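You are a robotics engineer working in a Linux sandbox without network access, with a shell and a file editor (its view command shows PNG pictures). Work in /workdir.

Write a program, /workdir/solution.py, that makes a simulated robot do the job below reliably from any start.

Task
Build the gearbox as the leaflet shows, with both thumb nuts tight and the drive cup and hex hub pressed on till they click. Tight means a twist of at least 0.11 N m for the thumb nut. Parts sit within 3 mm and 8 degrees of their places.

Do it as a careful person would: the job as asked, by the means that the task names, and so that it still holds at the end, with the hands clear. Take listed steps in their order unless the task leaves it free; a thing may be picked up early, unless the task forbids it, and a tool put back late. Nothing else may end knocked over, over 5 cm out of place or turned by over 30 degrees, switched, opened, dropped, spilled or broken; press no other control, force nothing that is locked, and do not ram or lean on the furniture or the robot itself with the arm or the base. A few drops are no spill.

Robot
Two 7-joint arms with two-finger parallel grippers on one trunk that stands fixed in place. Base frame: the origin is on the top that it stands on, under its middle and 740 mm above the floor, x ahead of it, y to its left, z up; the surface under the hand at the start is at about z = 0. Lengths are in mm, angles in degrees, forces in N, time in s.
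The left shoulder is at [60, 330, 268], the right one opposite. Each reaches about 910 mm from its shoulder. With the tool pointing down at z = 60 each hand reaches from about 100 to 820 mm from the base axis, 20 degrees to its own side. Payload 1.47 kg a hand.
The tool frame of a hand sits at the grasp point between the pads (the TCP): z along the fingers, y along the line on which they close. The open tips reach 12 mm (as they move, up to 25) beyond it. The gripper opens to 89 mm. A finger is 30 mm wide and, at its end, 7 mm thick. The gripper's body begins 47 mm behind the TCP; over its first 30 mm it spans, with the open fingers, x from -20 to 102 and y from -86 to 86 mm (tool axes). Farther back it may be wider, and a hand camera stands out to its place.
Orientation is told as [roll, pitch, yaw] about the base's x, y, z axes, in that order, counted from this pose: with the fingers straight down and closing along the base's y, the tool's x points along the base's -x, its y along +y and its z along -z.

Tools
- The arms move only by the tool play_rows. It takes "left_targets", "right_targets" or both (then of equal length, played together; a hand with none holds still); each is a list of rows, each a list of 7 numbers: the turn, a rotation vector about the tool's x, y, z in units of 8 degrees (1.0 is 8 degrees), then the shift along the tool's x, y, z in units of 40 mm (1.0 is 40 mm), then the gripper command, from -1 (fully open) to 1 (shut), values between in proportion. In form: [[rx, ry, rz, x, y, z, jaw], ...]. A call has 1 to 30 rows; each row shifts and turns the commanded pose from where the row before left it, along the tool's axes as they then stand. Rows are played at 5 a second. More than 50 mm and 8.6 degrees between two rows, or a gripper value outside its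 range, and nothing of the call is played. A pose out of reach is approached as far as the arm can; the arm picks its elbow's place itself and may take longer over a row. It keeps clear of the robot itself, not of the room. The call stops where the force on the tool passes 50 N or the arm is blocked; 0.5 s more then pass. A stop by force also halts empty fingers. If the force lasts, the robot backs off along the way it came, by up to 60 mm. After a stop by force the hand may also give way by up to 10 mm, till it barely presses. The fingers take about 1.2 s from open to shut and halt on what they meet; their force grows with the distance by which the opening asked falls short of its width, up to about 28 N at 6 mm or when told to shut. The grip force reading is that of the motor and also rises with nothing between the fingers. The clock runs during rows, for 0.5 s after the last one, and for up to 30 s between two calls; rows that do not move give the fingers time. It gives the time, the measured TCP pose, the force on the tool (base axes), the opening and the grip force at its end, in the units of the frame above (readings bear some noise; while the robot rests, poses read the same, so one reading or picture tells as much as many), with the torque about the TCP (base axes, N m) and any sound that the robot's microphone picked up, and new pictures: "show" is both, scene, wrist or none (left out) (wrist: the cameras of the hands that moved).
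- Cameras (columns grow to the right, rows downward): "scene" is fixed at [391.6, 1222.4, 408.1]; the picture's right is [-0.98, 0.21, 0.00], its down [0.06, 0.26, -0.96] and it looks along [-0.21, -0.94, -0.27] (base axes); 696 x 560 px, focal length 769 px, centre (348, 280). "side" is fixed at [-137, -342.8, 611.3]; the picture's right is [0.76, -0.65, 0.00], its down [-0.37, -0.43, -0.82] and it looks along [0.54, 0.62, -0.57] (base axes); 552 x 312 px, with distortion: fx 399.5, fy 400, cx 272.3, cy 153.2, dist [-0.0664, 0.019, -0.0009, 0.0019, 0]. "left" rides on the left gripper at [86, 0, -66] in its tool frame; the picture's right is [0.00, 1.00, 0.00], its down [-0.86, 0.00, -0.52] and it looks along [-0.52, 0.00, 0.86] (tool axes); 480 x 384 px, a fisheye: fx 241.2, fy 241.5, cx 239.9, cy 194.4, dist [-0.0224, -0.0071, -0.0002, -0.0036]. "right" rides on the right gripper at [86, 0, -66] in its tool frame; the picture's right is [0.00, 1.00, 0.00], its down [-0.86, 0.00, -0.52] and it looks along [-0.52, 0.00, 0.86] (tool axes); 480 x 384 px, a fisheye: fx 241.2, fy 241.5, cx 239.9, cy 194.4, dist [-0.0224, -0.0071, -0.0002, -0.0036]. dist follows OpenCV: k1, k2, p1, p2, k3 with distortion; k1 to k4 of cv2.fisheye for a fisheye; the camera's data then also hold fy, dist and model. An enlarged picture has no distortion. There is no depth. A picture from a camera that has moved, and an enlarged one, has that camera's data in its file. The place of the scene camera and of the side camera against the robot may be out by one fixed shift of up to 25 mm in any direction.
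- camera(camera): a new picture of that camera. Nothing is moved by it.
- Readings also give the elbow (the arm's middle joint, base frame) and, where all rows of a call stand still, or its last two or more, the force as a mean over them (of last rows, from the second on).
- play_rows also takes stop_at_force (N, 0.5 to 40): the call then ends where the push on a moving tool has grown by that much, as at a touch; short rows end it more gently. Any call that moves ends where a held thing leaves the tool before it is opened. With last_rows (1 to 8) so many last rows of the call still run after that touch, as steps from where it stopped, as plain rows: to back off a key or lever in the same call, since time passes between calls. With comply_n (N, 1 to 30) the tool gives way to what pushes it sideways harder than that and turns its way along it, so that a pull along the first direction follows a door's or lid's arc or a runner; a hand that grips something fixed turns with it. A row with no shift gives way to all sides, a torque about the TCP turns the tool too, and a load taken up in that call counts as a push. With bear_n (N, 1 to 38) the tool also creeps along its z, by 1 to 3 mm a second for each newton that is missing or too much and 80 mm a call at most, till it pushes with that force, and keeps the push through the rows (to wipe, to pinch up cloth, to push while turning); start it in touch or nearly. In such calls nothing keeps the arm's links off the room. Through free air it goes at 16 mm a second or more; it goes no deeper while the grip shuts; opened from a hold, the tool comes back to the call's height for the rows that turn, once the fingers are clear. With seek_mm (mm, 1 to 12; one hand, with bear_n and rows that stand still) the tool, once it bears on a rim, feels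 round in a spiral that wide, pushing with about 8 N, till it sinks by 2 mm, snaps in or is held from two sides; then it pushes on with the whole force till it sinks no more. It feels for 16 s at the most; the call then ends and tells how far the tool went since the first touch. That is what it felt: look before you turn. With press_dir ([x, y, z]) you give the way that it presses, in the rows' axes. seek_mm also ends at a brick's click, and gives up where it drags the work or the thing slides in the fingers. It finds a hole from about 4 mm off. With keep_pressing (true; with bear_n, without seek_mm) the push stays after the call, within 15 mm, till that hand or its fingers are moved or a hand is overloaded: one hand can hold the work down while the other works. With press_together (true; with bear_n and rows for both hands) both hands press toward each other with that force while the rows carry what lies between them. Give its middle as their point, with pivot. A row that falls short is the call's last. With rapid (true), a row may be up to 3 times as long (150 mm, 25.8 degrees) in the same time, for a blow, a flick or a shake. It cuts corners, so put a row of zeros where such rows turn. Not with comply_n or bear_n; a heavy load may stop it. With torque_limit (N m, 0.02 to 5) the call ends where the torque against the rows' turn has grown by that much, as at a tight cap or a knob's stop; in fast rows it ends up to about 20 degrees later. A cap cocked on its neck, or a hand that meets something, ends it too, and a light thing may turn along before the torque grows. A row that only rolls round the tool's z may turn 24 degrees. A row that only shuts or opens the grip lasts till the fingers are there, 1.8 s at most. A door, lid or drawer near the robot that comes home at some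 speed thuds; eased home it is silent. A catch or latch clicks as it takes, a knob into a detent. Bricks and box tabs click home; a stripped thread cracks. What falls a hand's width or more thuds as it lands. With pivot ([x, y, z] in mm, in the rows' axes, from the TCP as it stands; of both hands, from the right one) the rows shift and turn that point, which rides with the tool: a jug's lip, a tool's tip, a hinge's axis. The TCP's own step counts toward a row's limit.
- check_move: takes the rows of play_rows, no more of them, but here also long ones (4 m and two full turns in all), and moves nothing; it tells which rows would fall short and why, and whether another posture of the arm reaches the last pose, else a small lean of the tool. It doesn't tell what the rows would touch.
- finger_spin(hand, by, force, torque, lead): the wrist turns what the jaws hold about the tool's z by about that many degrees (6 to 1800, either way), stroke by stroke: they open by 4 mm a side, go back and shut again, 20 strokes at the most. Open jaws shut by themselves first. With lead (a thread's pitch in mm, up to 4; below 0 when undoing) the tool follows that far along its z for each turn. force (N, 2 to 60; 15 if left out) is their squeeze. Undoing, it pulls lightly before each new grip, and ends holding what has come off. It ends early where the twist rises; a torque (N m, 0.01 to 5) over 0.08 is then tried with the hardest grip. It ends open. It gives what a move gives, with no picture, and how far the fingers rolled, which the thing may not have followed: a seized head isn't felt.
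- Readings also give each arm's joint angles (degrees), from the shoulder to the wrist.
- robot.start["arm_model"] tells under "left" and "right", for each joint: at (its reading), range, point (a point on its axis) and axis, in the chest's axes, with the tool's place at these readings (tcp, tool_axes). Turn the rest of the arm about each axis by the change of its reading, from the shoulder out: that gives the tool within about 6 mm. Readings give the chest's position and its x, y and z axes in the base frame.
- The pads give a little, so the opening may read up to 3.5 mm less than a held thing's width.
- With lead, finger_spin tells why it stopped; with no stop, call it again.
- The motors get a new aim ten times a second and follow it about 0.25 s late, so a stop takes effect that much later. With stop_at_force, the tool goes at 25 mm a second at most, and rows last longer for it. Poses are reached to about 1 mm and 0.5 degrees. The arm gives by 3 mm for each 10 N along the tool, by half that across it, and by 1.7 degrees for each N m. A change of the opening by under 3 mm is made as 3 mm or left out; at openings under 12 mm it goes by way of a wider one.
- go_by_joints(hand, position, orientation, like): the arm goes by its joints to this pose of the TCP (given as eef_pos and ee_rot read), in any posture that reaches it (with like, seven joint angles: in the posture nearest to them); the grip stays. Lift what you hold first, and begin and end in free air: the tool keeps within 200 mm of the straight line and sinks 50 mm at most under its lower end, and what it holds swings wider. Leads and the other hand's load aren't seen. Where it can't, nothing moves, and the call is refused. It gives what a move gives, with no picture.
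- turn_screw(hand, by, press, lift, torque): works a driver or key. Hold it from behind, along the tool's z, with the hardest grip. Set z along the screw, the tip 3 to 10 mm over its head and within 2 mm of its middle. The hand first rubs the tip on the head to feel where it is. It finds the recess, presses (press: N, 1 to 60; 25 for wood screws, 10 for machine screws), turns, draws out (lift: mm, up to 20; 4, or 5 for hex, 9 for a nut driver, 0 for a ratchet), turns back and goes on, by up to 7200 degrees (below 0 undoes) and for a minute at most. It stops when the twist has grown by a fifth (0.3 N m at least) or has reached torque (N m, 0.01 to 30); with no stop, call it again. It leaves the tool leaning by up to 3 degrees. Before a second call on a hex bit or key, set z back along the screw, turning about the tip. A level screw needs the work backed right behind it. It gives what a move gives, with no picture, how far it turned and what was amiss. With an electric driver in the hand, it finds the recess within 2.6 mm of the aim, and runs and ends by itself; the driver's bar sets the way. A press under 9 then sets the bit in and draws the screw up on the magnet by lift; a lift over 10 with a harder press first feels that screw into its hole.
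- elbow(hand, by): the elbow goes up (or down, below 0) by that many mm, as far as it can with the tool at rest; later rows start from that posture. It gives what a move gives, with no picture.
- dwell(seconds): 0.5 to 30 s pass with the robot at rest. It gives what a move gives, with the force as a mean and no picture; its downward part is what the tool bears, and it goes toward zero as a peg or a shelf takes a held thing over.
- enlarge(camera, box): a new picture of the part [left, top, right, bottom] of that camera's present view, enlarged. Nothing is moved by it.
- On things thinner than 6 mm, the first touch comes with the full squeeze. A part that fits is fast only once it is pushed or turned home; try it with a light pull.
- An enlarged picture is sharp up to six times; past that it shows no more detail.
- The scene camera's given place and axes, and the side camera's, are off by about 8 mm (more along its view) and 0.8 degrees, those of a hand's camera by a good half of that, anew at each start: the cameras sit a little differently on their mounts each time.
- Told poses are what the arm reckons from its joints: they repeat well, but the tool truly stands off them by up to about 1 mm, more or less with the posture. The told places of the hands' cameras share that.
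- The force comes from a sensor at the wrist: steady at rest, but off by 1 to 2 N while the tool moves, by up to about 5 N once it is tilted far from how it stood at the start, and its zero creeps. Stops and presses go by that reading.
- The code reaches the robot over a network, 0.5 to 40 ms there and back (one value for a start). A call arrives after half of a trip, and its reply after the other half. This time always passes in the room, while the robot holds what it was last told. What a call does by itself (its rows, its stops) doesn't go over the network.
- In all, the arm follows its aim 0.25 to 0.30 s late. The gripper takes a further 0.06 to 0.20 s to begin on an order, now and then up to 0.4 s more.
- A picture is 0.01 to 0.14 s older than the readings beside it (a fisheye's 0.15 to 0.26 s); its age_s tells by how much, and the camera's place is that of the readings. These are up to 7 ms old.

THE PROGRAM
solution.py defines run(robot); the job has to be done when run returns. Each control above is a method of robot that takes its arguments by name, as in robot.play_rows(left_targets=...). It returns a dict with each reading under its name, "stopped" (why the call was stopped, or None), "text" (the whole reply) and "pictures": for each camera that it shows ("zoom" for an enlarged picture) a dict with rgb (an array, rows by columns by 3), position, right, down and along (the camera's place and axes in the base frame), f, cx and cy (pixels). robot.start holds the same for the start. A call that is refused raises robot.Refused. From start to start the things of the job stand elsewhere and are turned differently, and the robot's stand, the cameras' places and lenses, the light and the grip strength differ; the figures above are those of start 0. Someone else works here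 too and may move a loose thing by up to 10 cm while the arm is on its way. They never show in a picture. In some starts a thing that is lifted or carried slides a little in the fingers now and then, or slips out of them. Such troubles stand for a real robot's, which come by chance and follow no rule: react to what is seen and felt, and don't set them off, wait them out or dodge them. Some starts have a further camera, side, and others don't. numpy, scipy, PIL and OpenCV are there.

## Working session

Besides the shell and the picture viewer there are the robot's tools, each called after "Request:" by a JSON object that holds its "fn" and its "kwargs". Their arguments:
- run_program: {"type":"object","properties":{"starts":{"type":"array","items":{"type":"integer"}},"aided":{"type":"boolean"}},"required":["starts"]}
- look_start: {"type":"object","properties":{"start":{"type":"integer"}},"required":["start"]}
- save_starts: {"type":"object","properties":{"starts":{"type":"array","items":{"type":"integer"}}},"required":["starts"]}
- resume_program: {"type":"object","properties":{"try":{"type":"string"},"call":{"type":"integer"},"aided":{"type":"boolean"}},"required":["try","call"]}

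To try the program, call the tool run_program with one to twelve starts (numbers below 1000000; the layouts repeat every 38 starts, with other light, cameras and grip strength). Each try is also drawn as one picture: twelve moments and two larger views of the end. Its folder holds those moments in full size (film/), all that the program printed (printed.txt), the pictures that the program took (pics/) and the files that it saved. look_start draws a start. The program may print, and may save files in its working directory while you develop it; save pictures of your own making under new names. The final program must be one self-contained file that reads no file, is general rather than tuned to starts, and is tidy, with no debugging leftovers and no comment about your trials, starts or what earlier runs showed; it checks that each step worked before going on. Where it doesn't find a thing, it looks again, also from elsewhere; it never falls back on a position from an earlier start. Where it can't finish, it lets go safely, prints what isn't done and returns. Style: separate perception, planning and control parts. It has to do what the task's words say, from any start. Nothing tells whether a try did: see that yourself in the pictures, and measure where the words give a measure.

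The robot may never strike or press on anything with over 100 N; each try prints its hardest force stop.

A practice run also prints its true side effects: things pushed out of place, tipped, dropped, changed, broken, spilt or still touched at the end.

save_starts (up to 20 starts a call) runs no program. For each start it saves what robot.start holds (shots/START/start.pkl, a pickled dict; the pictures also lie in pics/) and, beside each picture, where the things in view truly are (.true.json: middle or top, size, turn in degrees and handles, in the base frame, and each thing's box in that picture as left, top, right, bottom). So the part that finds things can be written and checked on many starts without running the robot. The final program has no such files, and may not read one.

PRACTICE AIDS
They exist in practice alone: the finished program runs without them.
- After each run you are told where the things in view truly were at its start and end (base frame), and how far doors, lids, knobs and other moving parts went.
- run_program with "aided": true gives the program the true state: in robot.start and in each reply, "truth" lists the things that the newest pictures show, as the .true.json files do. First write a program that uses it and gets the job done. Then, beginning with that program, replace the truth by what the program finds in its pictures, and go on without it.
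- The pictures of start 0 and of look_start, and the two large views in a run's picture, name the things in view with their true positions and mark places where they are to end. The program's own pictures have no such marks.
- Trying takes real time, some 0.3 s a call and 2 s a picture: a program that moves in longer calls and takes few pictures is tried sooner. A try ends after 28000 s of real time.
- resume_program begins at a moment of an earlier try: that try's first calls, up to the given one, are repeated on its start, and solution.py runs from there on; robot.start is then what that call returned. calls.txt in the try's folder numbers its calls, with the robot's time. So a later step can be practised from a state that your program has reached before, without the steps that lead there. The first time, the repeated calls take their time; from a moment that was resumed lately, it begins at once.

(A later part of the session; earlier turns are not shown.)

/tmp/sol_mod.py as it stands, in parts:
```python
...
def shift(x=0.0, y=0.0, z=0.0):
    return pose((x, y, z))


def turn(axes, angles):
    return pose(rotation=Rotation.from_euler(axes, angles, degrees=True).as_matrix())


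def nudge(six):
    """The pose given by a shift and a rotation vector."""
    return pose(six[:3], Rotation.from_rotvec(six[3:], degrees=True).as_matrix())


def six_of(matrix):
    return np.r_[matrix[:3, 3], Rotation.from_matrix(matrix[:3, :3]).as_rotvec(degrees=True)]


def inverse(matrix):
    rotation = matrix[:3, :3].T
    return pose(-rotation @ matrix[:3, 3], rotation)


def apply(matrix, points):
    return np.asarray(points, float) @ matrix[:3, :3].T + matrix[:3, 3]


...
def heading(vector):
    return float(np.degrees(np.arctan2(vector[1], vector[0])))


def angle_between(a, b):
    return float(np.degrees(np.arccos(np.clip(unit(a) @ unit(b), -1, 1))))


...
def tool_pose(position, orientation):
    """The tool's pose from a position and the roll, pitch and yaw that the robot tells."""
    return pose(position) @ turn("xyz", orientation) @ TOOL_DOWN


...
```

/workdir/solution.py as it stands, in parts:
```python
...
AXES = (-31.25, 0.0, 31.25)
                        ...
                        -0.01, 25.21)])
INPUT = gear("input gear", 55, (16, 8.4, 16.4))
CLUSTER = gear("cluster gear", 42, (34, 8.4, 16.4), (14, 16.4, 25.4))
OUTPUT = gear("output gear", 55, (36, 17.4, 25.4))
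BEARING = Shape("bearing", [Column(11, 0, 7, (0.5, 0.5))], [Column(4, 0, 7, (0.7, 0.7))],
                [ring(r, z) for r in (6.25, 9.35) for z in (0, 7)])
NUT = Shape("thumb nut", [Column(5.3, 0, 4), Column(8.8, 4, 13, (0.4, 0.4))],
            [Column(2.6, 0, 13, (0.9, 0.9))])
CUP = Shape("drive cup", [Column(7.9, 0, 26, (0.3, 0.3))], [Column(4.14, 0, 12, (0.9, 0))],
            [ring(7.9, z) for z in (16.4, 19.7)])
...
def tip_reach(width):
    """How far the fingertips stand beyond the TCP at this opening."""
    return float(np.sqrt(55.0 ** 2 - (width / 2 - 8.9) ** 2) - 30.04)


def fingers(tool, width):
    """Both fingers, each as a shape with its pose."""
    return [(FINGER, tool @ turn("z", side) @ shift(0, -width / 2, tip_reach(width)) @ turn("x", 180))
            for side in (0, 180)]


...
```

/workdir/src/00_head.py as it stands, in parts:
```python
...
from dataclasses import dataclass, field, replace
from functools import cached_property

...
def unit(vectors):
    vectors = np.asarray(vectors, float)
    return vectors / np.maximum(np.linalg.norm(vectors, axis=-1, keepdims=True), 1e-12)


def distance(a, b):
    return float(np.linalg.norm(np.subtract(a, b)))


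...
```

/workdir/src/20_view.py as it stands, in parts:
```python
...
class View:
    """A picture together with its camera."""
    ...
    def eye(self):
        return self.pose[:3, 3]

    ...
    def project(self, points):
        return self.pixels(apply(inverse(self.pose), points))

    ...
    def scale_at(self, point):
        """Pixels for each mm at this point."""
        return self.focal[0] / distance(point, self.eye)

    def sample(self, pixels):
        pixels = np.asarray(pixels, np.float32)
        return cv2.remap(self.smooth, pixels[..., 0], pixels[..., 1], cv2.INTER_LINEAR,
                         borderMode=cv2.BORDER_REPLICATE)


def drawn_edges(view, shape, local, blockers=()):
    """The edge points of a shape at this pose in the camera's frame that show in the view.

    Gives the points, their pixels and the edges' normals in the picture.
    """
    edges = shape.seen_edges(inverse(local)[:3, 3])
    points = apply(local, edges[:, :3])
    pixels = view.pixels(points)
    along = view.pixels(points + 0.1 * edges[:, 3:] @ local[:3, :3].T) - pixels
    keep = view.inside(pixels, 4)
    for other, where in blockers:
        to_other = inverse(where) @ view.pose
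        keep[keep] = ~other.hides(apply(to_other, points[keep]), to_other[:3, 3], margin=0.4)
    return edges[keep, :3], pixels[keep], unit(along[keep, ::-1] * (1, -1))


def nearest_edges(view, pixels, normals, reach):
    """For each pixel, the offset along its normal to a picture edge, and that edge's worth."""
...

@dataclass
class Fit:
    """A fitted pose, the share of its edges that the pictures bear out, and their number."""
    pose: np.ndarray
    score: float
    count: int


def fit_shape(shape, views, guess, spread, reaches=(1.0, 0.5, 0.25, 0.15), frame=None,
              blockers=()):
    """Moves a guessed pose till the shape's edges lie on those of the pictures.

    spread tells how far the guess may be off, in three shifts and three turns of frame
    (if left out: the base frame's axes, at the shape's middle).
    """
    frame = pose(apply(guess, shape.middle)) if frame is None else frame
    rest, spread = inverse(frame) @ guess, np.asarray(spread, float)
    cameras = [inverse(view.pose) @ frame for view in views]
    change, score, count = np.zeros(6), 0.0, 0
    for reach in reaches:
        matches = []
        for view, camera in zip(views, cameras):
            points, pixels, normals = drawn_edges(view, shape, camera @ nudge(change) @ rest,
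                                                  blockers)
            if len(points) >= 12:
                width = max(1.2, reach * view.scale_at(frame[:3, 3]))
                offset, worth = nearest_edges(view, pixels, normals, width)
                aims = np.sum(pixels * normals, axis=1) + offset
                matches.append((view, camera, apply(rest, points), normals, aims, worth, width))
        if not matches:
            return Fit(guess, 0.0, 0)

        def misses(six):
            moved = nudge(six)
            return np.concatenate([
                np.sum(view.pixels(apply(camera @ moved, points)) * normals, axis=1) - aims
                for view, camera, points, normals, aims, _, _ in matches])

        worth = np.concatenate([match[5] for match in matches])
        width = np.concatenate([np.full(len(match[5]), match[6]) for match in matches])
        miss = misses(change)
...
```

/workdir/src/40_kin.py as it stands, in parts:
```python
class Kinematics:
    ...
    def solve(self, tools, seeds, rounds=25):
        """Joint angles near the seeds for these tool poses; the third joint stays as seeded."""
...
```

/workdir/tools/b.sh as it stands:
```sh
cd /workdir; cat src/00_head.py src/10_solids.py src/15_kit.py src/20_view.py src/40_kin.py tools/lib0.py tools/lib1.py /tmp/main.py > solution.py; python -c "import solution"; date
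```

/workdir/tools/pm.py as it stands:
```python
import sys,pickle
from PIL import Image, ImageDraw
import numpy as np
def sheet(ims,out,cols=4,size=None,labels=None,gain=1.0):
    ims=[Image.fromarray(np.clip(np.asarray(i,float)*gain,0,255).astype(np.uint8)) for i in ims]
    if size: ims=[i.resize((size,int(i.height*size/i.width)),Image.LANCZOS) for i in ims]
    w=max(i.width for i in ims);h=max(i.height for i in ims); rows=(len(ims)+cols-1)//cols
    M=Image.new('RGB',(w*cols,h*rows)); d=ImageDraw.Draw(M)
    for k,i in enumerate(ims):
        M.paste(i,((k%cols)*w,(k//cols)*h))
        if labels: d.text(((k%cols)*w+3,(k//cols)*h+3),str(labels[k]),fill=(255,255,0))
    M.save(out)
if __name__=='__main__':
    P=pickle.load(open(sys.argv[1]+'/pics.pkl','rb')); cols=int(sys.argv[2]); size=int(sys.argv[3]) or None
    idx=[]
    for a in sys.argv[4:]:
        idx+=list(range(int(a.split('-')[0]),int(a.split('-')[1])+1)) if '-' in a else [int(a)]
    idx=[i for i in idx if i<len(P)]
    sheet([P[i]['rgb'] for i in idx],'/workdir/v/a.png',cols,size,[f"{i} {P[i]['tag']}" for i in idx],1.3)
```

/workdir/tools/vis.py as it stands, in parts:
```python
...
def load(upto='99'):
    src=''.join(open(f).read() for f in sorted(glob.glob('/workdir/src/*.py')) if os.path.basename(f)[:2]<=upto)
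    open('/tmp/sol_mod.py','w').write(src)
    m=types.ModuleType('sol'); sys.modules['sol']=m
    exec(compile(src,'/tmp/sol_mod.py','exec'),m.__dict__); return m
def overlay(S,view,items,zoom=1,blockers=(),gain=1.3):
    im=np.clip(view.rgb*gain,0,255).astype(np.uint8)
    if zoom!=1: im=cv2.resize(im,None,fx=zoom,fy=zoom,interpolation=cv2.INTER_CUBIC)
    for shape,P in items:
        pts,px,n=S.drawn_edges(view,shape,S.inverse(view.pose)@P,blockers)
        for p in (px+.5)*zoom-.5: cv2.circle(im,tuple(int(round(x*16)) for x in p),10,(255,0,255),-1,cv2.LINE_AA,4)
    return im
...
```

View /workdir/v/a.png

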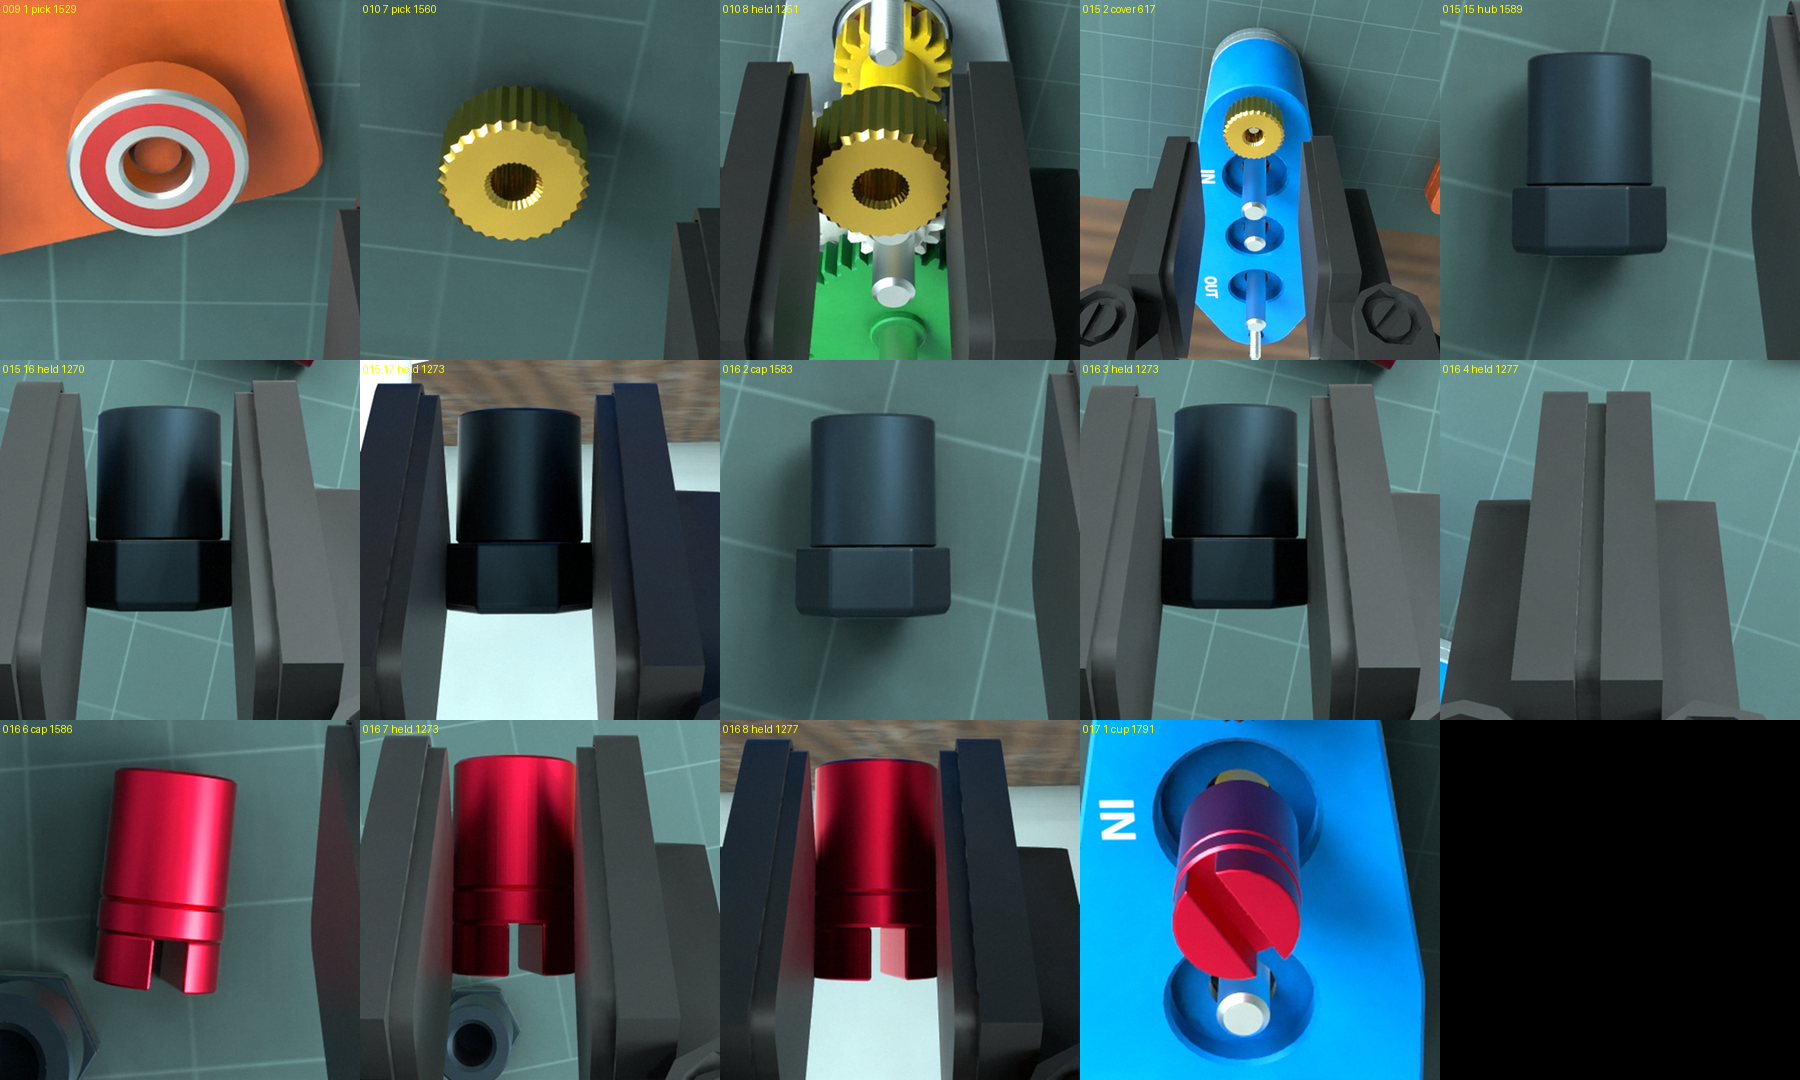

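```bash
cd /workdir; mkdir -p old; cp -r src old/src_ctx3; sed -i 's#cat src/00_head.py src/10_solids.py src/15_kit.py src/20_view.py src/40_kin.py#cat old/src_ctx3/*.py#' tools/b.sh
cat > src/10_solids.py <<'E'
# ======================================================================================
# The kit: shapes, colours, and the order of assembly
# ======================================================================================

class Column:
    """An upright solid, round or with any outline, with bevels at its foot and its top.

    As a hole, its bevels flare outward.
    """

    def __init__(self, section, foot, top, bevels=(0.0, 0.0), at=(0.0, 0.0)):
        self.foot, self.top, self.bevels = foot, top, bevels
        self.at = np.array(at, float)
        self.corners = None if np.isscalar(section) else np.array(section, float)
        self.radius = float(section if self.corners is None else np.hypot(*self.corners.T).max())

    @cached_property
    def table(self):
        """The signed distance to the outline on a grid, the grid's half size and its cell."""
        half = np.abs(self.corners).max(axis=0) + 2
        cell = max(0.1, half.max() / 500)
        grid = np.zeros((2 * half[::-1] / cell).astype(int) + 2, np.uint8)
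        cv2.fillPoly(grid, [np.round((self.corners + half) / cell * 16).astype(np.int32)], 1, shift=4)
        inside = cv2.distanceTransform(grid, cv2.DIST_L2, 5)
        outside = cv2.distanceTransform(1 - grid, cv2.DIST_L2, 5)
        return (inside - outside - grid) * cell, half, cell

    def inset(self, points):
        """How far these points lie inside the section."""
        x, y = points[..., 0] - self.at[0], points[..., 1] - self.at[1]
        if self.corners is None:
            return self.radius - np.sqrt(x * x + y * y)
        table, half, cell = self.table
        near_x, near_y = np.clip(x, -half[0], half[0]), np.clip(y, -half[1], half[1])
        inset = table[((near_y + half[1]) / cell + 0.5).astype(int),
                      ((near_x + half[0]) / cell + 0.5).astype(int)]
        return np.sign(inset) * np.sqrt(inset ** 2 + (x - near_x) ** 2 + (y - near_y) ** 2)

    def depth(self, points, hole=False):
        """How far these points lie inside the column."""
        inset = self.inset(points)
        ends = []
        for bevel, within in zip(self.bevels, (points[..., 2] - self.foot, self.top - points[..., 2])):
            if hole and bevel:
                inset = np.maximum(inset, (inset + bevel - within) * 0.7)
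                within = within + 1.0
            elif bevel:
                within = np.minimum(within, (inset + within - bevel) * 0.7)
            ends.append(within)
        return np.minimum(inset, np.minimum(*ends))

    def gap(self, points):
        """How far these points lie from the column; negative inside."""
        beside = -self.inset(points)
        beyond = np.maximum(self.foot - points[..., 2], points[..., 2] - self.top)
        return (np.sqrt(np.maximum(beside, 0) ** 2 + np.maximum(beyond, 0) ** 2)
                + np.minimum(np.maximum(beside, beyond), 0))

    def rim(self, height, inward=0.0, spacing=0.8):
        """Points round the section at this height, with their tangents."""
        if self.corners is None:
            outward = polygon(max(24, int(2 * np.pi * self.radius / spacing)), 1.0)
            xy = outward * self.radius
        else:
            sides = np.roll(self.corners, -1, axis=0) - self.corners
            counts = np.maximum(1, np.linalg.norm(sides, axis=1) / (1.5 * spacing)).astype(int)
            side = np.repeat(np.arange(len(sides)), counts)
            share = np.concatenate([(np.arange(n) + 0.5) / n for n in counts])
            xy = self.corners[side] + sides[side] * share[:, None]
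            outward = unit(sides[side, ::-1] * (1, -1))
        xy = xy + self.at - inward * outward
        return np.c_[xy, np.full(len(xy), height), -outward[:, 1], outward[:, 0], 0 * xy[:, 0]]

    def edges(self, hole=False):
        rims = []
        for end, bevel, way in zip((self.foot, self.top), self.bevels, (1, -1)):
            rims.append(self.rim(end, -bevel if hole else bevel))
            if bevel >= 0.7:
                rims.append(self.rim(end + way * bevel))
        return np.vstack(rims)

    def contours(self, eye):
        """Points on the two lines along which the wall turns away from the eye."""
        toward = eye[:2] - self.at
        away = np.hypot(*toward)
        if away < 1.05 * self.radius:
            return np.empty((0, 6))
        if self.corners is None:
            angles = np.arctan2(toward[1], toward[0]) + np.arccos(self.radius / away) * np.array([-1, 1])
            sides = self.radius * np.c_[np.cos(angles), np.sin(angles)]
        else:
            bearing = self.corners @ (toward[1], -toward[0]) / ((toward - self.corners) @ toward)
            sides = self.corners[[bearing.argmin(), bearing.argmax()]]
        spacing = 0.7 / max(away / distance(eye, np.r_[self.at, self.top]), 0.3)
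        return np.vstack([upright_line(self.at + side, self.foot + self.bevels[0] + 0.4,
                                       self.top - self.bevels[1], spacing) for side in sides])


class Shape:
    """A part as columns less holes, in its own frame, with z up as it is built in."""

    def __init__(self, solids, holes=(), marks=()):
        self.solids, self.holes, self.marks = solids, holes, marks
        self.hull = np.vstack([solid.rim(z, spacing=3.0)[:, :3] for solid in solids
                               for z in (solid.foot, solid.top)])
        self.middle = (self.hull.min(axis=0) + self.hull.max(axis=0)) / 2
        self.size = float(np.linalg.norm(self.hull - self.middle, axis=1).max())

    @cached_property
    def edges(self):
        edges = np.vstack([solid.edges() for solid in self.solids]
                          + [hole.edges(hole=True) for hole in self.holes] + list(self.marks))
        return edges[np.abs(self.depth(edges[:, :3])) < 0.4]

    def depth(self, points):
        """How far these points lie inside the part; negative outside."""
        depth = reduce(np.maximum, [solid.depth(points) for solid in self.solids])
        return reduce(np.minimum, [-hole.depth(points, hole=True) for hole in self.holes], depth)

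    def gap(self, points):
        """How far these points lie from the part, its holes taken as filled."""
        return reduce(np.minimum, [solid.gap(points) for solid in self.solids])

    def hides(self, points, eye, margin=-0.08):
        """Which of these points the part hides from the eye."""
        way = unit(eye - points)
        closest = np.sum((self.middle - points) * way, axis=1)
        passes = np.linalg.norm(points + way * np.maximum(closest, 0)[:, None] - self.middle,
                                axis=1) < self.size + 1
        hidden = np.zeros(len(points), bool)
        steps = np.r_[0.35, 0.7, 1.2, 2, 3, np.arange(4.5, 2 * self.size, max(2, self.size / 25))]
        first = np.maximum(closest[passes] - self.size, 0)
        samples = points[passes, None] + way[passes, None] * (first[:, None] + steps)[..., None]
        hidden[passes] = (self.depth(samples) > -margin).any(axis=1)
        return hidden

    def seen_edges(self, eye, every=1):
        """The edge points, with tangents, that show from the eye."""
        edges = np.vstack([self.edges] + [solid.contours(eye) for solid in self.solids])[::every]
        return edges[~self.hides(edges[:, :3], eye)]


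class Stack(Shape):
    """Upright parts built together. A member is a shape, its offset, and whether it is drawn."""

    def __init__(self, members):
        self.members = members
        super().__init__([Column(solid.radius if solid.corners is None else solid.corners,
                                 solid.foot + at[2], solid.top + at[2], at=solid.at + at[:2])
                          for shape, at, _ in members for solid in shape.solids])

    def hides(self, points, eye, margin=-0.08):
        return np.any([shape.hides(points - at, eye - at, margin) for shape, at, _ in self.members],
                      axis=0)

    def seen_edges(self, eye, every=1):
        seen = []
        for member in (member for member in self.members if member[2]):
            edges = member[0].seen_edges(eye - member[1], every) + np.r_[member[1], 0, 0, 0]
            for shape, at, _ in (other for other in self.members if other is not member):
                edges = edges[~shape.hides(edges[:, :3] - at, eye - at)]
            seen.append(edges)
        return np.vstack(seen)


def ring(radius, height):
    return Column(radius, height, height).rim(height)


def upright_line(xy, foot, top, spacing=0.7):
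    heights = np.arange(foot, top, spacing)
    line = np.tile([*xy, 0, 0, 0, 1.0], (len(heights), 1))
    line[:, 2] = heights
    return line


def polygon(sides, radius):
    angles = np.arange(sides) * 2 * np.pi / sides
    return np.c_[radius * np.cos(angles), radius * np.sin(angles)]


def box(x, y):
    return np.array([(-x, -y), (x, -y), (x, y), (-x, y)], float)


def hull_of(circles):
    """The outline drawn tight round circles (x, y, radius)."""
    points = np.vstack([polygon(48, radius) + (x, y) for x, y, radius in circles])
    return cv2.convexHull(points.astype(np.float32))[:, 0]


def rounded_box(x, y, radius):
    return hull_of([(*corner, radius) for corner in box(x - radius, y - radius)])


def toothed(teeth, module=1.25):
    """A gear's outline, with one tooth on the x axis."""
    pitch = teeth * module / 2
    flank = [(pitch - 1.25 * module, 0.9), (pitch, 0.72), (pitch + 0.95 * module, 0.3)]
    tooth = [(r, -w) for r, w in flank] + [(r, w) for r, w in flank[::-1]]
    polar = np.array([(r, 2 * np.pi * k / teeth + w * module / r)
                      for k in range(teeth) for r, w in tooth])
    return polar[:, :1] * np.c_[np.cos(polar[:, 1]), np.sin(polar[:, 1])]


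E
python - <<'E'
import re
s=open('/workdir/src/00_head.py').read()
s=s.replace("from functools import cached_property","from functools import cached_property, reduce")
open('/workdir/src/00_head.py','w').write(s)
E
cat tools/dimfit.py
```

```text
import sys; sys.path.insert(0,'/workdir/tools')
from vis import *
from scipy.spatial import cKDTree
S=load('20'); C=S.Column
def alledges(shape,eye): return np.vstack([shape.edges]+[s.contours(eye) for s in shape.solids if s.drawn])
def dimfit(objs,dims,free,mount,reaches,kin=(0.4,0.08),fitmount=True,sig=1.0):
    """objs: list of dict(make,pose,spread,pics). mount: six."""
    dims=dict(dims); d0=dict(dims)
    for o in objs:
        o.setdefault('err',np.zeros((len(o['pics']),6))); o.setdefault('ch',np.zeros(6)); o['views']=o.get('views') or [S.View(p) for p in o['pics']]
    nv=sum(len(o['pics']) for o in objs); nd=len(free); N=nd+6+6*len(objs)+6*nv
    for reach in reaches:
        rows=[];res=[];W=[];iv=0; x=np.r_[[dims[k]-d0[k] for k in free],mount,np.concatenate([o['ch'] for o in objs]),np.concatenate([o['err'].ravel() for o in objs])]
        sp=np.r_[[sig]*nd,[10]*3+[2]*3 if fitmount else [1e-4]*6,np.concatenate([o['spread'] for o in objs]),np.tile([kin[0]]*3+[kin[1]]*3,nv)]
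        if not fitmount: x[nd:nd+6]=0
        for io,o in enumerate(objs):
            sh=o['make'](dims); pert=[o['make']({**dims,k:dims[k]+0.02}) for k in free]; o['scores']=[]
            for j,v in enumerate(o['views']):
                def L(m,ch,e):
                    F=S.pose(o['pose'][:3,3]); return S.inverse(v.told@S.nudge(m))@F@S.nudge(e)@S.nudge(ch)@S.inverse(F)@o['pose']
                loc=L(mount,o['ch'],o['err'][j]); pts,px,n=S.drawn_edges(v,sh,loc); wd=max(1.2,reach*v.focal[0]/loc[2,3])
                off,worth=S.nearest_edges(v,px,n,wd); J=np.zeros((len(pts),N))
                f=lambda loc,p=pts:np.sum((v.pixels(S.apply(loc,p))-px)*n,1)
                eye=S.inverse(loc)[:3,3]; E0=alledges(sh,eye); T0=E0[cKDTree(E0[:,:3]).query(pts)[1],3:]
                for k,ps in enumerate(pert):
                    E=alledges(ps,eye)
                    if E.shape==E0.shape and np.allclose(E,E0): continue
                    i=cKDTree(E).query(np.c_[pts,T0])[1]; q=E[i,:3]; t=E[i,3:]; q=q+t*np.sum((pts-q)*t,1)[:,None]
                    J[:,k]=np.clip(f(loc,q)/0.02,-2*wd/reach-20,2*wd/reach+20)
                for k,e in enumerate(np.eye(6)*.01):
                    J[:,nd+k]=f(L(mount+e,o['ch'],o['err'][j]))/.01; J[:,nd+6+6*io+k]=f(L(mount,o['ch']+e,o['err'][j]))/.01; J[:,nd+6+6*len(objs)+6*iv+k]=f(L(mount,o['ch'],o['err'][j]+e))/.01
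                iv+=1; rows.append(J); res.append(-off); W.append(np.c_[worth,0*worth+wd]); o['scores'].append(round(float(np.mean(worth*np.exp(-.5*(off/.8/wd)**2))),2))
        J=np.vstack(rows); r=np.concatenate(res); W=np.vstack(W); dx=np.zeros(N)
        for _ in range(5):
            now=r+J@dx; w=W[:,0]/(1+(now/.6/W[:,1])**2)**2/(1.5*W[:,1])**2
            dx-=np.linalg.solve(J.T@(J*w[:,None])+np.diag(sp**-2.),J.T@(w*now)+(x+dx)/sp**2)
        for k,name in enumerate(free): dims[name]+=dx[k]
        mount=mount+dx[nd:nd+6]; iv=0
        for io,o in enumerate(objs):
            o['ch']=o['ch']+dx[nd+6+6*io:nd+12+6*io]; n=len(o['pics']); b=nd+6+6*len(objs)+6*iv; o['err']=o['err']+dx[b:b+6*n].reshape(n,6); iv+=n
    for o in objs:
        F=S.pose(o['pose'][:3,3]); o['poses']=[F@S.nudge(e)@S.nudge(o['ch'])@S.inverse(F)@o['pose'] for e in o['err']]
        for v in o['views']: v.pose=v.told@S.nudge(mount)
    return dims,mount
def show(objs,dims,sel,zoom=1,cols=3):
    sheet([overlay(S,objs[i]['views'][j],[(objs[i]['make'](dims),objs[i]['poses'][j])],zoom) for i,j in sel],'/workdir/v/a.png',cols)
def outline(d): return S.hull_of([(d['x0'],d['r0']),(d['x1'],d['r1']),(d['x2'],d['r2']),(d['x3'],d['r3'])])
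def base(d):
    return S.Shape('base',[C(outline(d),0,d['bt'],(0,d['bb']))]+[C(d['sr'],d['bt'],d['st'],(0,d['sb']),(x,0)) for x in (d['sa'],d['sc'])],[C(d['pr'],d['pz'],d['bt'],(0,d['pb']),(x,0)) for x in (-d['pa'],0,d['pc'])])
def cover(d):
    return S.Shape('cover',[C(outline(d),0,d['ct'],(0,d['cb']))],[C(d['cpr'],d['cpz'],d['ct'],(0,d['cpb']),(x,0)) for x in (-d['pa'],0,d['pc'])]+[C(d['chr'],d['chz'],d['cpz']+1,(0,0),(x,0)) for x in (-d['pa'],0,d['pc'])]+[C(d['csr'],0,d['ct'],(0,d['csb']),(x,0)) for x in (d['sa'],d['sc'])]+[C(25,-1,d['chz']+.01,at=(x,0),drawn=False) for x in (0,31)]+[C(14,-1,d['chz']+.01,at=(-31,0),drawn=False)])
```

```bash
cd /workdir; cat > src/15_kit.py <<'E'
@dataclass(frozen=True)
class Colour:
    """Ranges of hue (degrees), saturation, and brightness against the bench around."""
    hue: tuple
    saturation: tuple
    brightness: tuple


@dataclass(frozen=True)
class Section:
    """A stretch of a part that can be gripped, and the heights at which the pads may end."""
    foot: float
    top: float
    width: float
    heights: tuple
    cost: float = 0.0
    x: float = 0.0


@dataclass(frozen=True, eq=False)
class Kind:
    """A kind of part.

    plain is its shape without fine detail. It looks the same after a turn by period, and if it
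    is round, its turn does not matter. rests are the tilts at which it can lie on a flat top.
    """
    name: str
    colour: Colour
    shape: Shape
    plain: Shape
    period: float = 0.0
    round: bool = True
    rests: tuple = (0,)
    sections: tuple = ()
    count: int = 1

    @cached_property
    def heart(self):
        """The middle of its widest piece, where its colour shows most."""
        widest = max(self.plain.solids, key=lambda solid: solid.radius)
        return np.r_[widest.at, (widest.foot + widest.top) / 2]

    def resting(self, tilt, yaw, heart):
        """Its pose at this tilt and yaw, on the level and with its heart above this point."""
        turned = turn("yz", (tilt, yaw))
        lowest = apply(turned, self.shape.hull)[:, 2].min()
        return pose(np.subtract(heart, np.r_[apply(turned, self.heart)[:2], lowest])) @ turned


def gear(name, colour, length, wheels, rests, sections):
    core = [Column(4, 0, length, (1, 1)), Column(6, 6.5, 27.1)]
    shape = Shape(core + [Column(toothed(teeth), foot, top) for teeth, foot, top in wheels])
    plain = Shape(core + [Column(0.625 * teeth + 0.7, foot, top) for teeth, foot, top in wheels])
    return Kind(name, colour, shape, plain, 360 / wheels[0][0], rests=rests, sections=sections)


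def simple(name, colour, shape, **more):
    return Kind(name, colour, shape, shape, **more)


IN, MIDDLE, OUT = AXES = (-31.25, 0.0, 31.25)
STUDS = (-60.0, 66.1)
PEGS = [(x, y) for x in (-42, 0, 42) for y in (-21, 21)]
LOBES = [(-50.95, 18.1), (0.1, 28.15), (31.3, 29.15), (58.4, 17.0)]
OUTLINE = hull_of([(x, 0, radius) for x, radius in LOBES])
ORANGE = Colour((6, 28), (0.55, 1), (1.5, 9))

BASE = simple(
    "base", Colour((165, 225), (0.05, 0.3), (1.5, 9)),
    Shape([Column(OUTLINE, 0, 10, (0, 0.5))]
          + [Column(2.45, 10, 53.9, (0, 0.95), (x, 0)) for x in STUDS],
          [Column(11.16, 5, 10, (0, 0.8), (x, 0)) for x in AXES]),
    round=False, sections=(Section(0, 10, 57.5, (6.5,), x=15),))
COVER = simple(
    "cover", Colour((185, 225), (0.6, 1), (1.2, 9)),
    Shape([Column(OUTLINE, 0, 33, (0, 0.5))],
          [Column(11.2, 27.6, 33, (0, 0.8), (x, 0)) for x in AXES]
          + [Column(5.1, 25.2, 27.7, at=(x, 0)) for x in AXES]
          + [Column(2.8, 25.2, 33, (0, 0.85), (x, 0)) for x in STUDS]
          + [Column(hull_of([(x, 0, radius - 3) for x, radius in LOBES]), -0.01, 25.21)]),
    round=False, sections=(Section(0, 33, 57.5, (20,), x=15),))
BEARING = simple(
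    "bearing", Colour((-25, 35), (0.1, 0.55), (1.6, 9)),
    Shape([Column(11, 0, 7, (0.5, 0.5))], [Column(4, 0, 7, (0.7, 0.7))],
          [ring(radius, z) for radius in (6.25, 9.35) for z in (0, 7)]),
    rests=(0, 90), sections=(Section(0, 7, 22, (7,)),), count=6)
INPUT = gear("input gear", Colour((42, 70), (0.45, 1), (1.0, 9)), 55, [(16, 8.4, 16.4)],
             (0, 101), (Section(28, 55, 8, (44, 36)), Section(17, 27, 12, (22.5,), 0.5)))
CLUSTER = gear("cluster gear", Colour((0, 360), (0, 0.17), (1.7, 9)), 42,
               [(34, 8.4, 16.4), (14, 16.4, 25.4)], (0, 26, 127),
               (Section(28, 42, 8, (34, 38)), Section(8.4, 16.4, 43, (12.4,), 2.0)))
OUTPUT = gear("output gear", Colour((115, 162), (0.45, 1), (1.1, 9)), 55, [(36, 17.4, 25.4)],
              (0, 40, 125), (Section(28, 55, 8, (44, 36)), Section(17.4, 25.4, 45.5, (21.4,), 2.0)))
NUT = Kind(
    "thumb nut", Colour((35, 65), (0.38, 0.9), (1.4, 9)),
    Shape([Column(5.3, 0, 4), Column(polygon(60, np.tile((9.0, 8.4), 30)), 4, 13, (0.4, 0.4))],
          [Column(2.6, 0, 13, (0.9, 0.9))]),
    Shape([Column(5.3, 0, 4), Column(8.8, 4, 13, (0.4, 0.4))], [Column(2.6, 0, 13, (0.9, 0.9))]),
    12, rests=(0, 180, 90), sections=(Section(4, 13, 17.7, (9,)),), count=2)
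CUP_GROOVES = [ring(7.9, z) for z in (16.4, 19.7)]
CUP = Kind(
    "drive cup", Colour((-28, 2), (0.55, 1), (0.8, 9)),
    Shape([Column(7.9, 0, 26, (0.3, 0.3))],
          [Column(4.14, 0, 12, (0.9, 0)), Column(box(9, 2.15), 19.9, 26.01)],
          CUP_GROOVES + [upright_line(corner, 20, 26) for corner in box(7.6, 2.15)]),
    Shape([Column(7.9, 0, 26, (0.3, 0.3))], [Column(4.14, 0, 12, (0.9, 0))], CUP_GROOVES),
    180, rests=(0, 90, 180), sections=(Section(0, 26, 15.8, (19, 13, 8)),))
HUB = simple(
    "hex hub", Colour((0, 360), (0, 1), (0, 0.68)),
    Shape([Column(7.9, 0, 16, (0.3, 0)), Column(polygon(6, 9.75)[::-1, ::-1], 16, 24, (0.5, 0.5))],
          [Column(4.14, 0, 12, (0.9, 0))]),
    period=60, rests=(0, 88, 180),
    sections=(Section(16, 24, 19.3, (19,)), Section(0, 16, 15.8, (8,), 1.0)))
BEARING_RACK = simple(
    "bearing rack", ORANGE,
    Shape([Column(rounded_box(61, 40, 6), 0, 6)] + [Column(6, 6, 13, at=peg) for peg in PEGS]),
    period=180, round=False)
GEAR_RACK = simple("gear rack", ORANGE, Shape([Column(rounded_box(82, 25, 6), 0, 11)]),
                   period=180, round=False)
KINDS = (COVER, BASE, BEARING_RACK, GEAR_RACK, OUTPUT, CLUSTER, INPUT, CUP, NUT, HUB, BEARING)


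@dataclass(frozen=True)
class Seat:
    """A part's place in the base's frame.

    Its foot ends at the height home. The hand lowers it toward lowest, till it pushes with
    force, and may let go once the foot is under enough.
    """
    name: str
    kind: Kind
    x: float
    home: float
    lowest: float
    enough: float
    force: float = 4.0

    def pose(self, height=None):
        return shift(self.x, 0, self.home if height is None else height)


AXIS_NAMES = dict(zip(AXES, ("IN", "middle", "OUT")))
LOWER_BEARINGS = [Seat(f"{AXIS_NAMES[x]} bearing in the base", BEARING, x, 5, 5.5, 8.6) for x in AXES]
GEARS = [Seat(kind.name, kind, x, 5.5, 5, 8) for kind, x in zip((INPUT, CLUSTER, OUTPUT), AXES)]
LID = Seat("cover", COVER, 0, 10, 9.5, 13, 6.0)
NUTS = [Seat(f"{end} thumb nut", NUT, x, 47.6, 47, 52.5, 3.0) for end, x in zip(("IN", "OUT"), STUDS)]
UPPER_BEARINGS = [Seat(f"{AXIS_NAMES[x]} bearing in the cover", BEARING, x, 37.6, 38.5, 41.6)
                  for x in AXES]
CAPS = [Seat(kind.name, kind, x, 44.6, 50, 57, 8.0) for kind, x in ((CUP, IN), (HUB, OUT))]
SEATS = LOWER_BEARINGS + GEARS + [LID] + NUTS + UPPER_BEARINGS + CAPS
NUT_SEATED, NUT_PITCH, NUT_TWIST = 43.0, 0.8, 0.11

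LEAFLET_WIDTH = 420.0
LEAFLET = Shape([Column([(0, 0), (196, 0), (196, 150), (140, 268), (132, 268)],
                        -LEAFLET_WIDTH / 2, LEAFLET_WIDTH / 2)])
FINGER = Shape([Column(box(16, 3.5), 0, 42, at=(0, 3.5)), Column(box(8, 3.5), 8.5, 50, at=(0, 10))])
OPEN = 88.8


def tip_reach(width):
    """How far the fingertips stand beyond the TCP at this opening."""
    return np.sqrt(55.0 ** 2 - (width / 2 - 8.9) ** 2) - 30.04


def fingers(tool, width):
    """Both fingers, each as a shape with its pose."""
    finger = shift(0, -width / 2, tip_reach(width)) @ turn("x", 180)
    return [(FINGER, tool @ turn("z", side) @ finger) for side in (0, 180)]


E
python - <<'E'
s=open('/workdir/src/20_view.py').read()
s=s.replace('''def drawn_edges(view, shape, local, blockers=()):''','''def drawn_edges(view, shape, local, blockers=(), every=1):''')
s=s.replace("edges = shape.seen_edges(inverse(local)[:3, 3])","edges = shape.seen_edges(inverse(local)[:3, 3], every)")
s=s.replace('''                         borderMode=cv2.BORDER_REPLICATE)

''','''                         borderMode=cv2.BORDER_REPLICATE)

    def edge_maps(self, shrink):
        """How strong an edge the shrunk picture has at each pixel, for eight directions."""
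        small = cv2.resize(self.rgb, None, fx=shrink, fy=shrink, interpolation=cv2.INTER_AREA)
        small = cv2.GaussianBlur(np.log(small + 25), (0, 0), 0.7)
        dx, dy = (cv2.Sobel(small, cv2.CV_32F, *order) / 8 for order in ((1, 0), (0, 1)))
        maps = []
        for cos, sin in polygon(16, 1.0)[:8].astype(np.float32):
            across = np.linalg.norm(cos * dx + sin * dy, axis=2)
            along = np.linalg.norm(cos * dy - sin * dx, axis=2)
            strength = np.maximum(across - along, 0) ** 2
            strength /= strength + 0.04 ** 2
            maps.append(cv2.GaussianBlur(strength, (0, 0), 0.7)
                        - 0.7 * cv2.GaussianBlur(strength, (0, 0), 4))
        return np.array(maps)

''')
# single view fit
i=s.index('@dataclass\nclass Fit')
s=s[:i]+'''@dataclass
class Fit:
    """A fitted pose, and the share of its edges that the picture bears out."""
    pose: np.ndarray
    score: float


def fit_shape(view, shape, guess, spread, blockers=(), axes=np.eye(3), reaches=(1.0, 0.5, 0.25, 0.15),
              start=None):
    """Moves a pose, from start on, till the shape's edges lie on those of the picture.

    spread tells how far the guess may be off, in three shifts and three turns along these axes.
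    """
    frame = pose(apply(guess, shape.middle), axes)
    rest, spread = inverse(frame) @ guess, np.asarray(spread, float)
    camera = inverse(view.pose) @ frame
    change = np.zeros(6) if start is None else six_of(inverse(frame) @ start @ inverse(rest))
    score = 0.0
    for reach in reaches:
        points, pixels, normals = drawn_edges(view, shape, camera @ nudge(change) @ rest, blockers)
        if len(points) < 25:
            return Fit(guess, 0.0)
        points = apply(rest, points)
        width = max(1.2, reach * view.scale_at(frame[:3, 3]))
        offset, worth = nearest_edges(view, pixels, normals, width)

        def misses(six):
            moved = view.pixels(apply(camera @ nudge(six), points))
            return np.sum((moved - pixels) * normals, axis=1) - offset

        slopes = np.column_stack([(misses(change + 0.01 * e) + offset) / 0.01 for e in np.eye(6)])
        matched = change
        for _ in range(5):
            now = slopes @ (change - matched) - offset
            weight = worth / (1 + (now / (0.6 * width)) ** 2) ** 2 / (2.5 * width) ** 2
            normal = slopes.T @ (slopes * weight[:, None]) + np.diag(spread ** -2)
            change = change - np.linalg.solve(normal, slopes.T @ (weight * now) + change / spread ** 2)
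        score = float(np.mean(worth * np.exp(-0.5 * (misses(change) / (0.8 * width)) ** 2)))
    return Fit(frame @ nudge(change) @ rest, score)


def fit_part(view, kind, guess, spread, blockers=(), axes=np.eye(3)):
    """Fits a part whose teeth, flats or slot may stand at any turn."""
    if not (kind.round and kind.period):
        return fit_shape(view, kind.shape, guess, spread, blockers, axes, (1.3, 0.7, 0.35, 0.2, 0.15))
    rough = fit_shape(view, kind.plain, guess, spread, blockers, axes, (1.3, 0.8)).pose
    phases = [turn("z", angle) for angle in np.arange(0, kind.period, min(kind.period / 3, 20))]
    fits = [fit_shape(view, kind.shape, guess @ phase, spread, blockers, axes, (0.5,), rough @ phase)
            for phase in phases]
    best = max(fits, key=lambda fit: fit.score).pose
    spun = guess @ turn("z", six_of(inverse(guess) @ best)[5])
    return fit_shape(view, kind.shape, spun, spread, blockers, axes, (0.4, 0.25, 0.15), best)


def sweep(view, shape, guesses, reach, blockers=(), plane=np.eye(3)[:2]):
    """Slides each guessed pose over a plane to where its edges match best; the best come first."""
    cell = np.clip(shape.size / 40, 0.5, 1.5)
    shrink = min(1.0, 1 / (cell * view.scale_at(apply(guesses[0], shape.middle))))
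    maps = view.edge_maps(shrink)
    steps = np.arange(-int(reach / cell / 1.3), reach / cell / 1.3) * cell * 1.3
    slides = np.array([pair for pair in itertools.product(steps, steps) if np.hypot(*pair) <= reach])
    slides = slides @ plane
    moves = (slides @ view.pose[:3, :3]).astype(np.float32)
    every = max(2, int(shape.size / 9))
    fits = []
    for guess in guesses:
        local = inverse(view.pose) @ guess
        points, _, normals = drawn_edges(view, shape, local, blockers, every)
        if len(points) >= 15:
            way = np.round(np.arctan2(normals[:, 1], normals[:, 0]) / np.pi * 8).astype(int) % 8
            pixels = view.pixels(apply(local, points).astype(np.float32) + moves[:, None])
            column, row = (np.clip((pixels[..., i] + 0.5) * shrink, 0, maps.shape[2 - i] - 1).astype(int)
                           for i in (0, 1))
            scores = maps[way, row, column].sum(axis=1) / (len(points) + 10)
            fits.append(Fit(pose(slides[scores.argmax()]) @ guess, float(scores.max())))
    return sorted(fits, key=lambda fit: -fit.score)


def recognise(view, kind, guesses, reach, spread, blockers=(), axes=np.eye(3), rivals=3):
    """The best fit of a part near any of these guesses, which may be off along the first two axes."""
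    tried, best = [], Fit(guesses[0], 0.0)
    for rough in sweep(view, kind.plain, guesses, reach, blockers, axes.T[:2]):
        way = rough.pose[:3, 2 if kind.round else 0]
        if len(tried) < rivals and all(angle_between(way, other) > 20 for other in tried):
            tried.append(way)
            best = max(best, fit_part(view, kind, rough.pose, spread, blockers, axes),
                       key=lambda fit: fit.score)
    return best


def orientations(kind, tilts):
    """The tilts and yaws at which to try a part."""
    if not kind.round:
        return [(0, yaw) for yaw in np.arange(0, kind.period or 360, 4)]
    return [(tilt, yaw) for tilt in tilts for yaw in (range(0, 360, 12) if tilt % 180 else (0,))]


'''
open('/workdir/src/20_view.py','w').write(s)
E
cat > tools/t_rec.py <<'E'
import sys,time; sys.path.insert(0,'/workdir/tools')
from vis import *
S=load('20'); np.set_printoptions(suppress=True,precision=1,linewidth=200)
N={'gearbox base':S.BASE,'gearbox cover':S.COVER,'input gear':S.INPUT,'cluster gear':S.CLUSTER,'output gear':S.OUTPUT,'thumb nut':S.NUT,'drive cup':S.CUP,'hex hub':S.HUB,'bearings':S.BEARING_RACK}
want=sys.argv[1].split(','); ims=[];lab=[]
for s in (sys.argv[2:] or (39,42,45,49,51,56,57,59,64,65,70,73)):
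    P=pickle.load(open(f'/workdir/runs/019_start{s}/pics.pkl','rb')); seen=P[0]['seen']
    for p in P[2:]:
        if p['tag'] not in N or not any(w in p['tag'] for w in want): continue
        v=S.View(p); k=N[p['tag']]
        if k is S.BEARING_RACK: t=dict(centre=np.mean([u['centre'] for u in seen if u['name']=='skate bearing'],0),yaw=[u['yaw'] for u in seen if u['name']=='skate bearing'][0],tilt=0)
        else: t=min([u for u in seen if u['name']==p['tag']],key=lambda u:np.linalg.norm(v.project(u['centre'])-240))
        c=np.r_[t['centre'][:2],0]+[3,-2,0]; t0=time.time(); h=p['hand']
        bl=S.fingers(S.tool_pose(p['read'][h+'_eef_pos'],p['read'][h+'_ee_rot']),0)
        f=S.recognise(v,k,[k.resting(a,b,c) for a,b in S.orientations(k,k.rests)],12+k.plain.size/6,(4,4,1,1,1,6),bl)
        m=S.apply(f.pose,k.shape.middle); tilt=S.angle_between(f.pose[:3,2],S.UP); yaw=S.heading(f.pose[:3,2] if tilt>10 else f.pose[:3,0])
        print(s,f"{k.name:12s} {f.score:.2f} d",m-t['centre'],f"tilt {tilt:.0f}/{t['tilt']} yaw {yaw:.0f}/{t['yaw']} {time.time()-t0:.1f}s")
        o=overlay(S,v,[(k.shape,f.pose)],2); u=(v.project(m)*2).astype(int); r=int(2*1.3*k.plain.size*v.scale_at(m)); o=np.pad(o,((r,r),(r,r),(0,0)))[u[1]:u[1]+2*r,u[0]:u[0]+2*r]; ims.append(o); lab.append(f'{s} {f.score:.2f}')
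sheet(ims[:24],'/workdir/v/a.png',6 if len(ims)>12 else 4,300 if len(ims)>12 else 400,lab[:24])
E
python tools/t_rec.py cup,hub
```

```text
39 drive cup    0.68 d [-0.2  2.7  0. ] tilt 90/90 yaw 4/5.0 0.4s
39 hex hub      0.56 d [2.2 1.1 0.3] tilt 88/88 yaw -36/51.0 0.3s
42 drive cup    0.45 d [14.4 -5.8 -0.1] tilt 90/90 yaw -131/-131.0 0.3s
42 hex hub      0.62 d [-4.4  4.   0.4] tilt 88/88 yaw -94/-3.0 0.3s
45 drive cup    0.59 d [ 0.8  1.6 -0.2] tilt 90/90 yaw 147/147.0 0.3s
45 hex hub      0.51 d [7.5 3.7 0.3] tilt 88/88 yaw -24/-120.0 0.3s
49 drive cup    0.54 d [ 6.1  8.1 -0.2] tilt 90/90 yaw -158/-160.0 0.3s
49 hex hub      0.31 d [8.8 1.5 0.3] tilt 88/88 yaw -84/-170.0 0.3s
51 drive cup    0.51 d [ 0.9  2.9 -0.2] tilt 90/90 yaw -176/-173.0 0.3s
51 hex hub      0.76 d [-0.6  3.8  0.2] tilt 88/88 yaw -154/-64.0 0.3s
56 drive cup    0.65 d [-2.1 -5.6 -0.2] tilt 90/90 yaw -177/-177.0 0.3s
56 hex hub      0.60 d [-2.  -6.2  0.3] tilt 88/88 yaw 9/98.0 0.2s
57 drive cup    0.47 d [ 5.9  5.7 -0.2] tilt 90/90 yaw -33/-33.0 0.3s
57 hex hub      0.58 d [7.4 0.5 0.3] tilt 88/88 yaw 133/-138.0 0.3s
59 drive cup    0.65 d [ 0.8 -0.4 -0. ] tilt 90/90 yaw 107/108.0 0.3s
59 hex hub      0.68 d [ 1.6 -0.4  0.4] tilt 88/88 yaw 137/-133.0 0.3s
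64 drive cup    0.63 d [ 4.8  0.5 -0.1] tilt 90/90 yaw -46/-46.0 0.3s
64 hex hub      0.69 d [-0.1  1.9  0.4] tilt 88/88 yaw 83/175.0 0.3s
65 drive cup    0.66 d [ 1.  4. -0.] tilt 90/90 yaw -117/-117.0 0.3s
65 hex hub      0.63 d [-6.8 -2.2  0.3] tilt 88/88 yaw -105/-14.0 0.3s
70 drive cup    0.49 d [-2.7  5.4 -0.2] tilt 90/90 yaw 166/166.0 0.4s
70 hex hub      0.56 d [ 1.1 -4.4  0.3] tilt 88/88 yaw 21/110.0 0.3s
73 drive cup    0.67 d [-2.6 -2.1 -0.2] tilt 90/90 yaw 10/10.0 0.4s
73 hex hub      0.47 d [ 4.7 11.   0.3] tilt 88/88 yaw -23/70.0 0.3s
```

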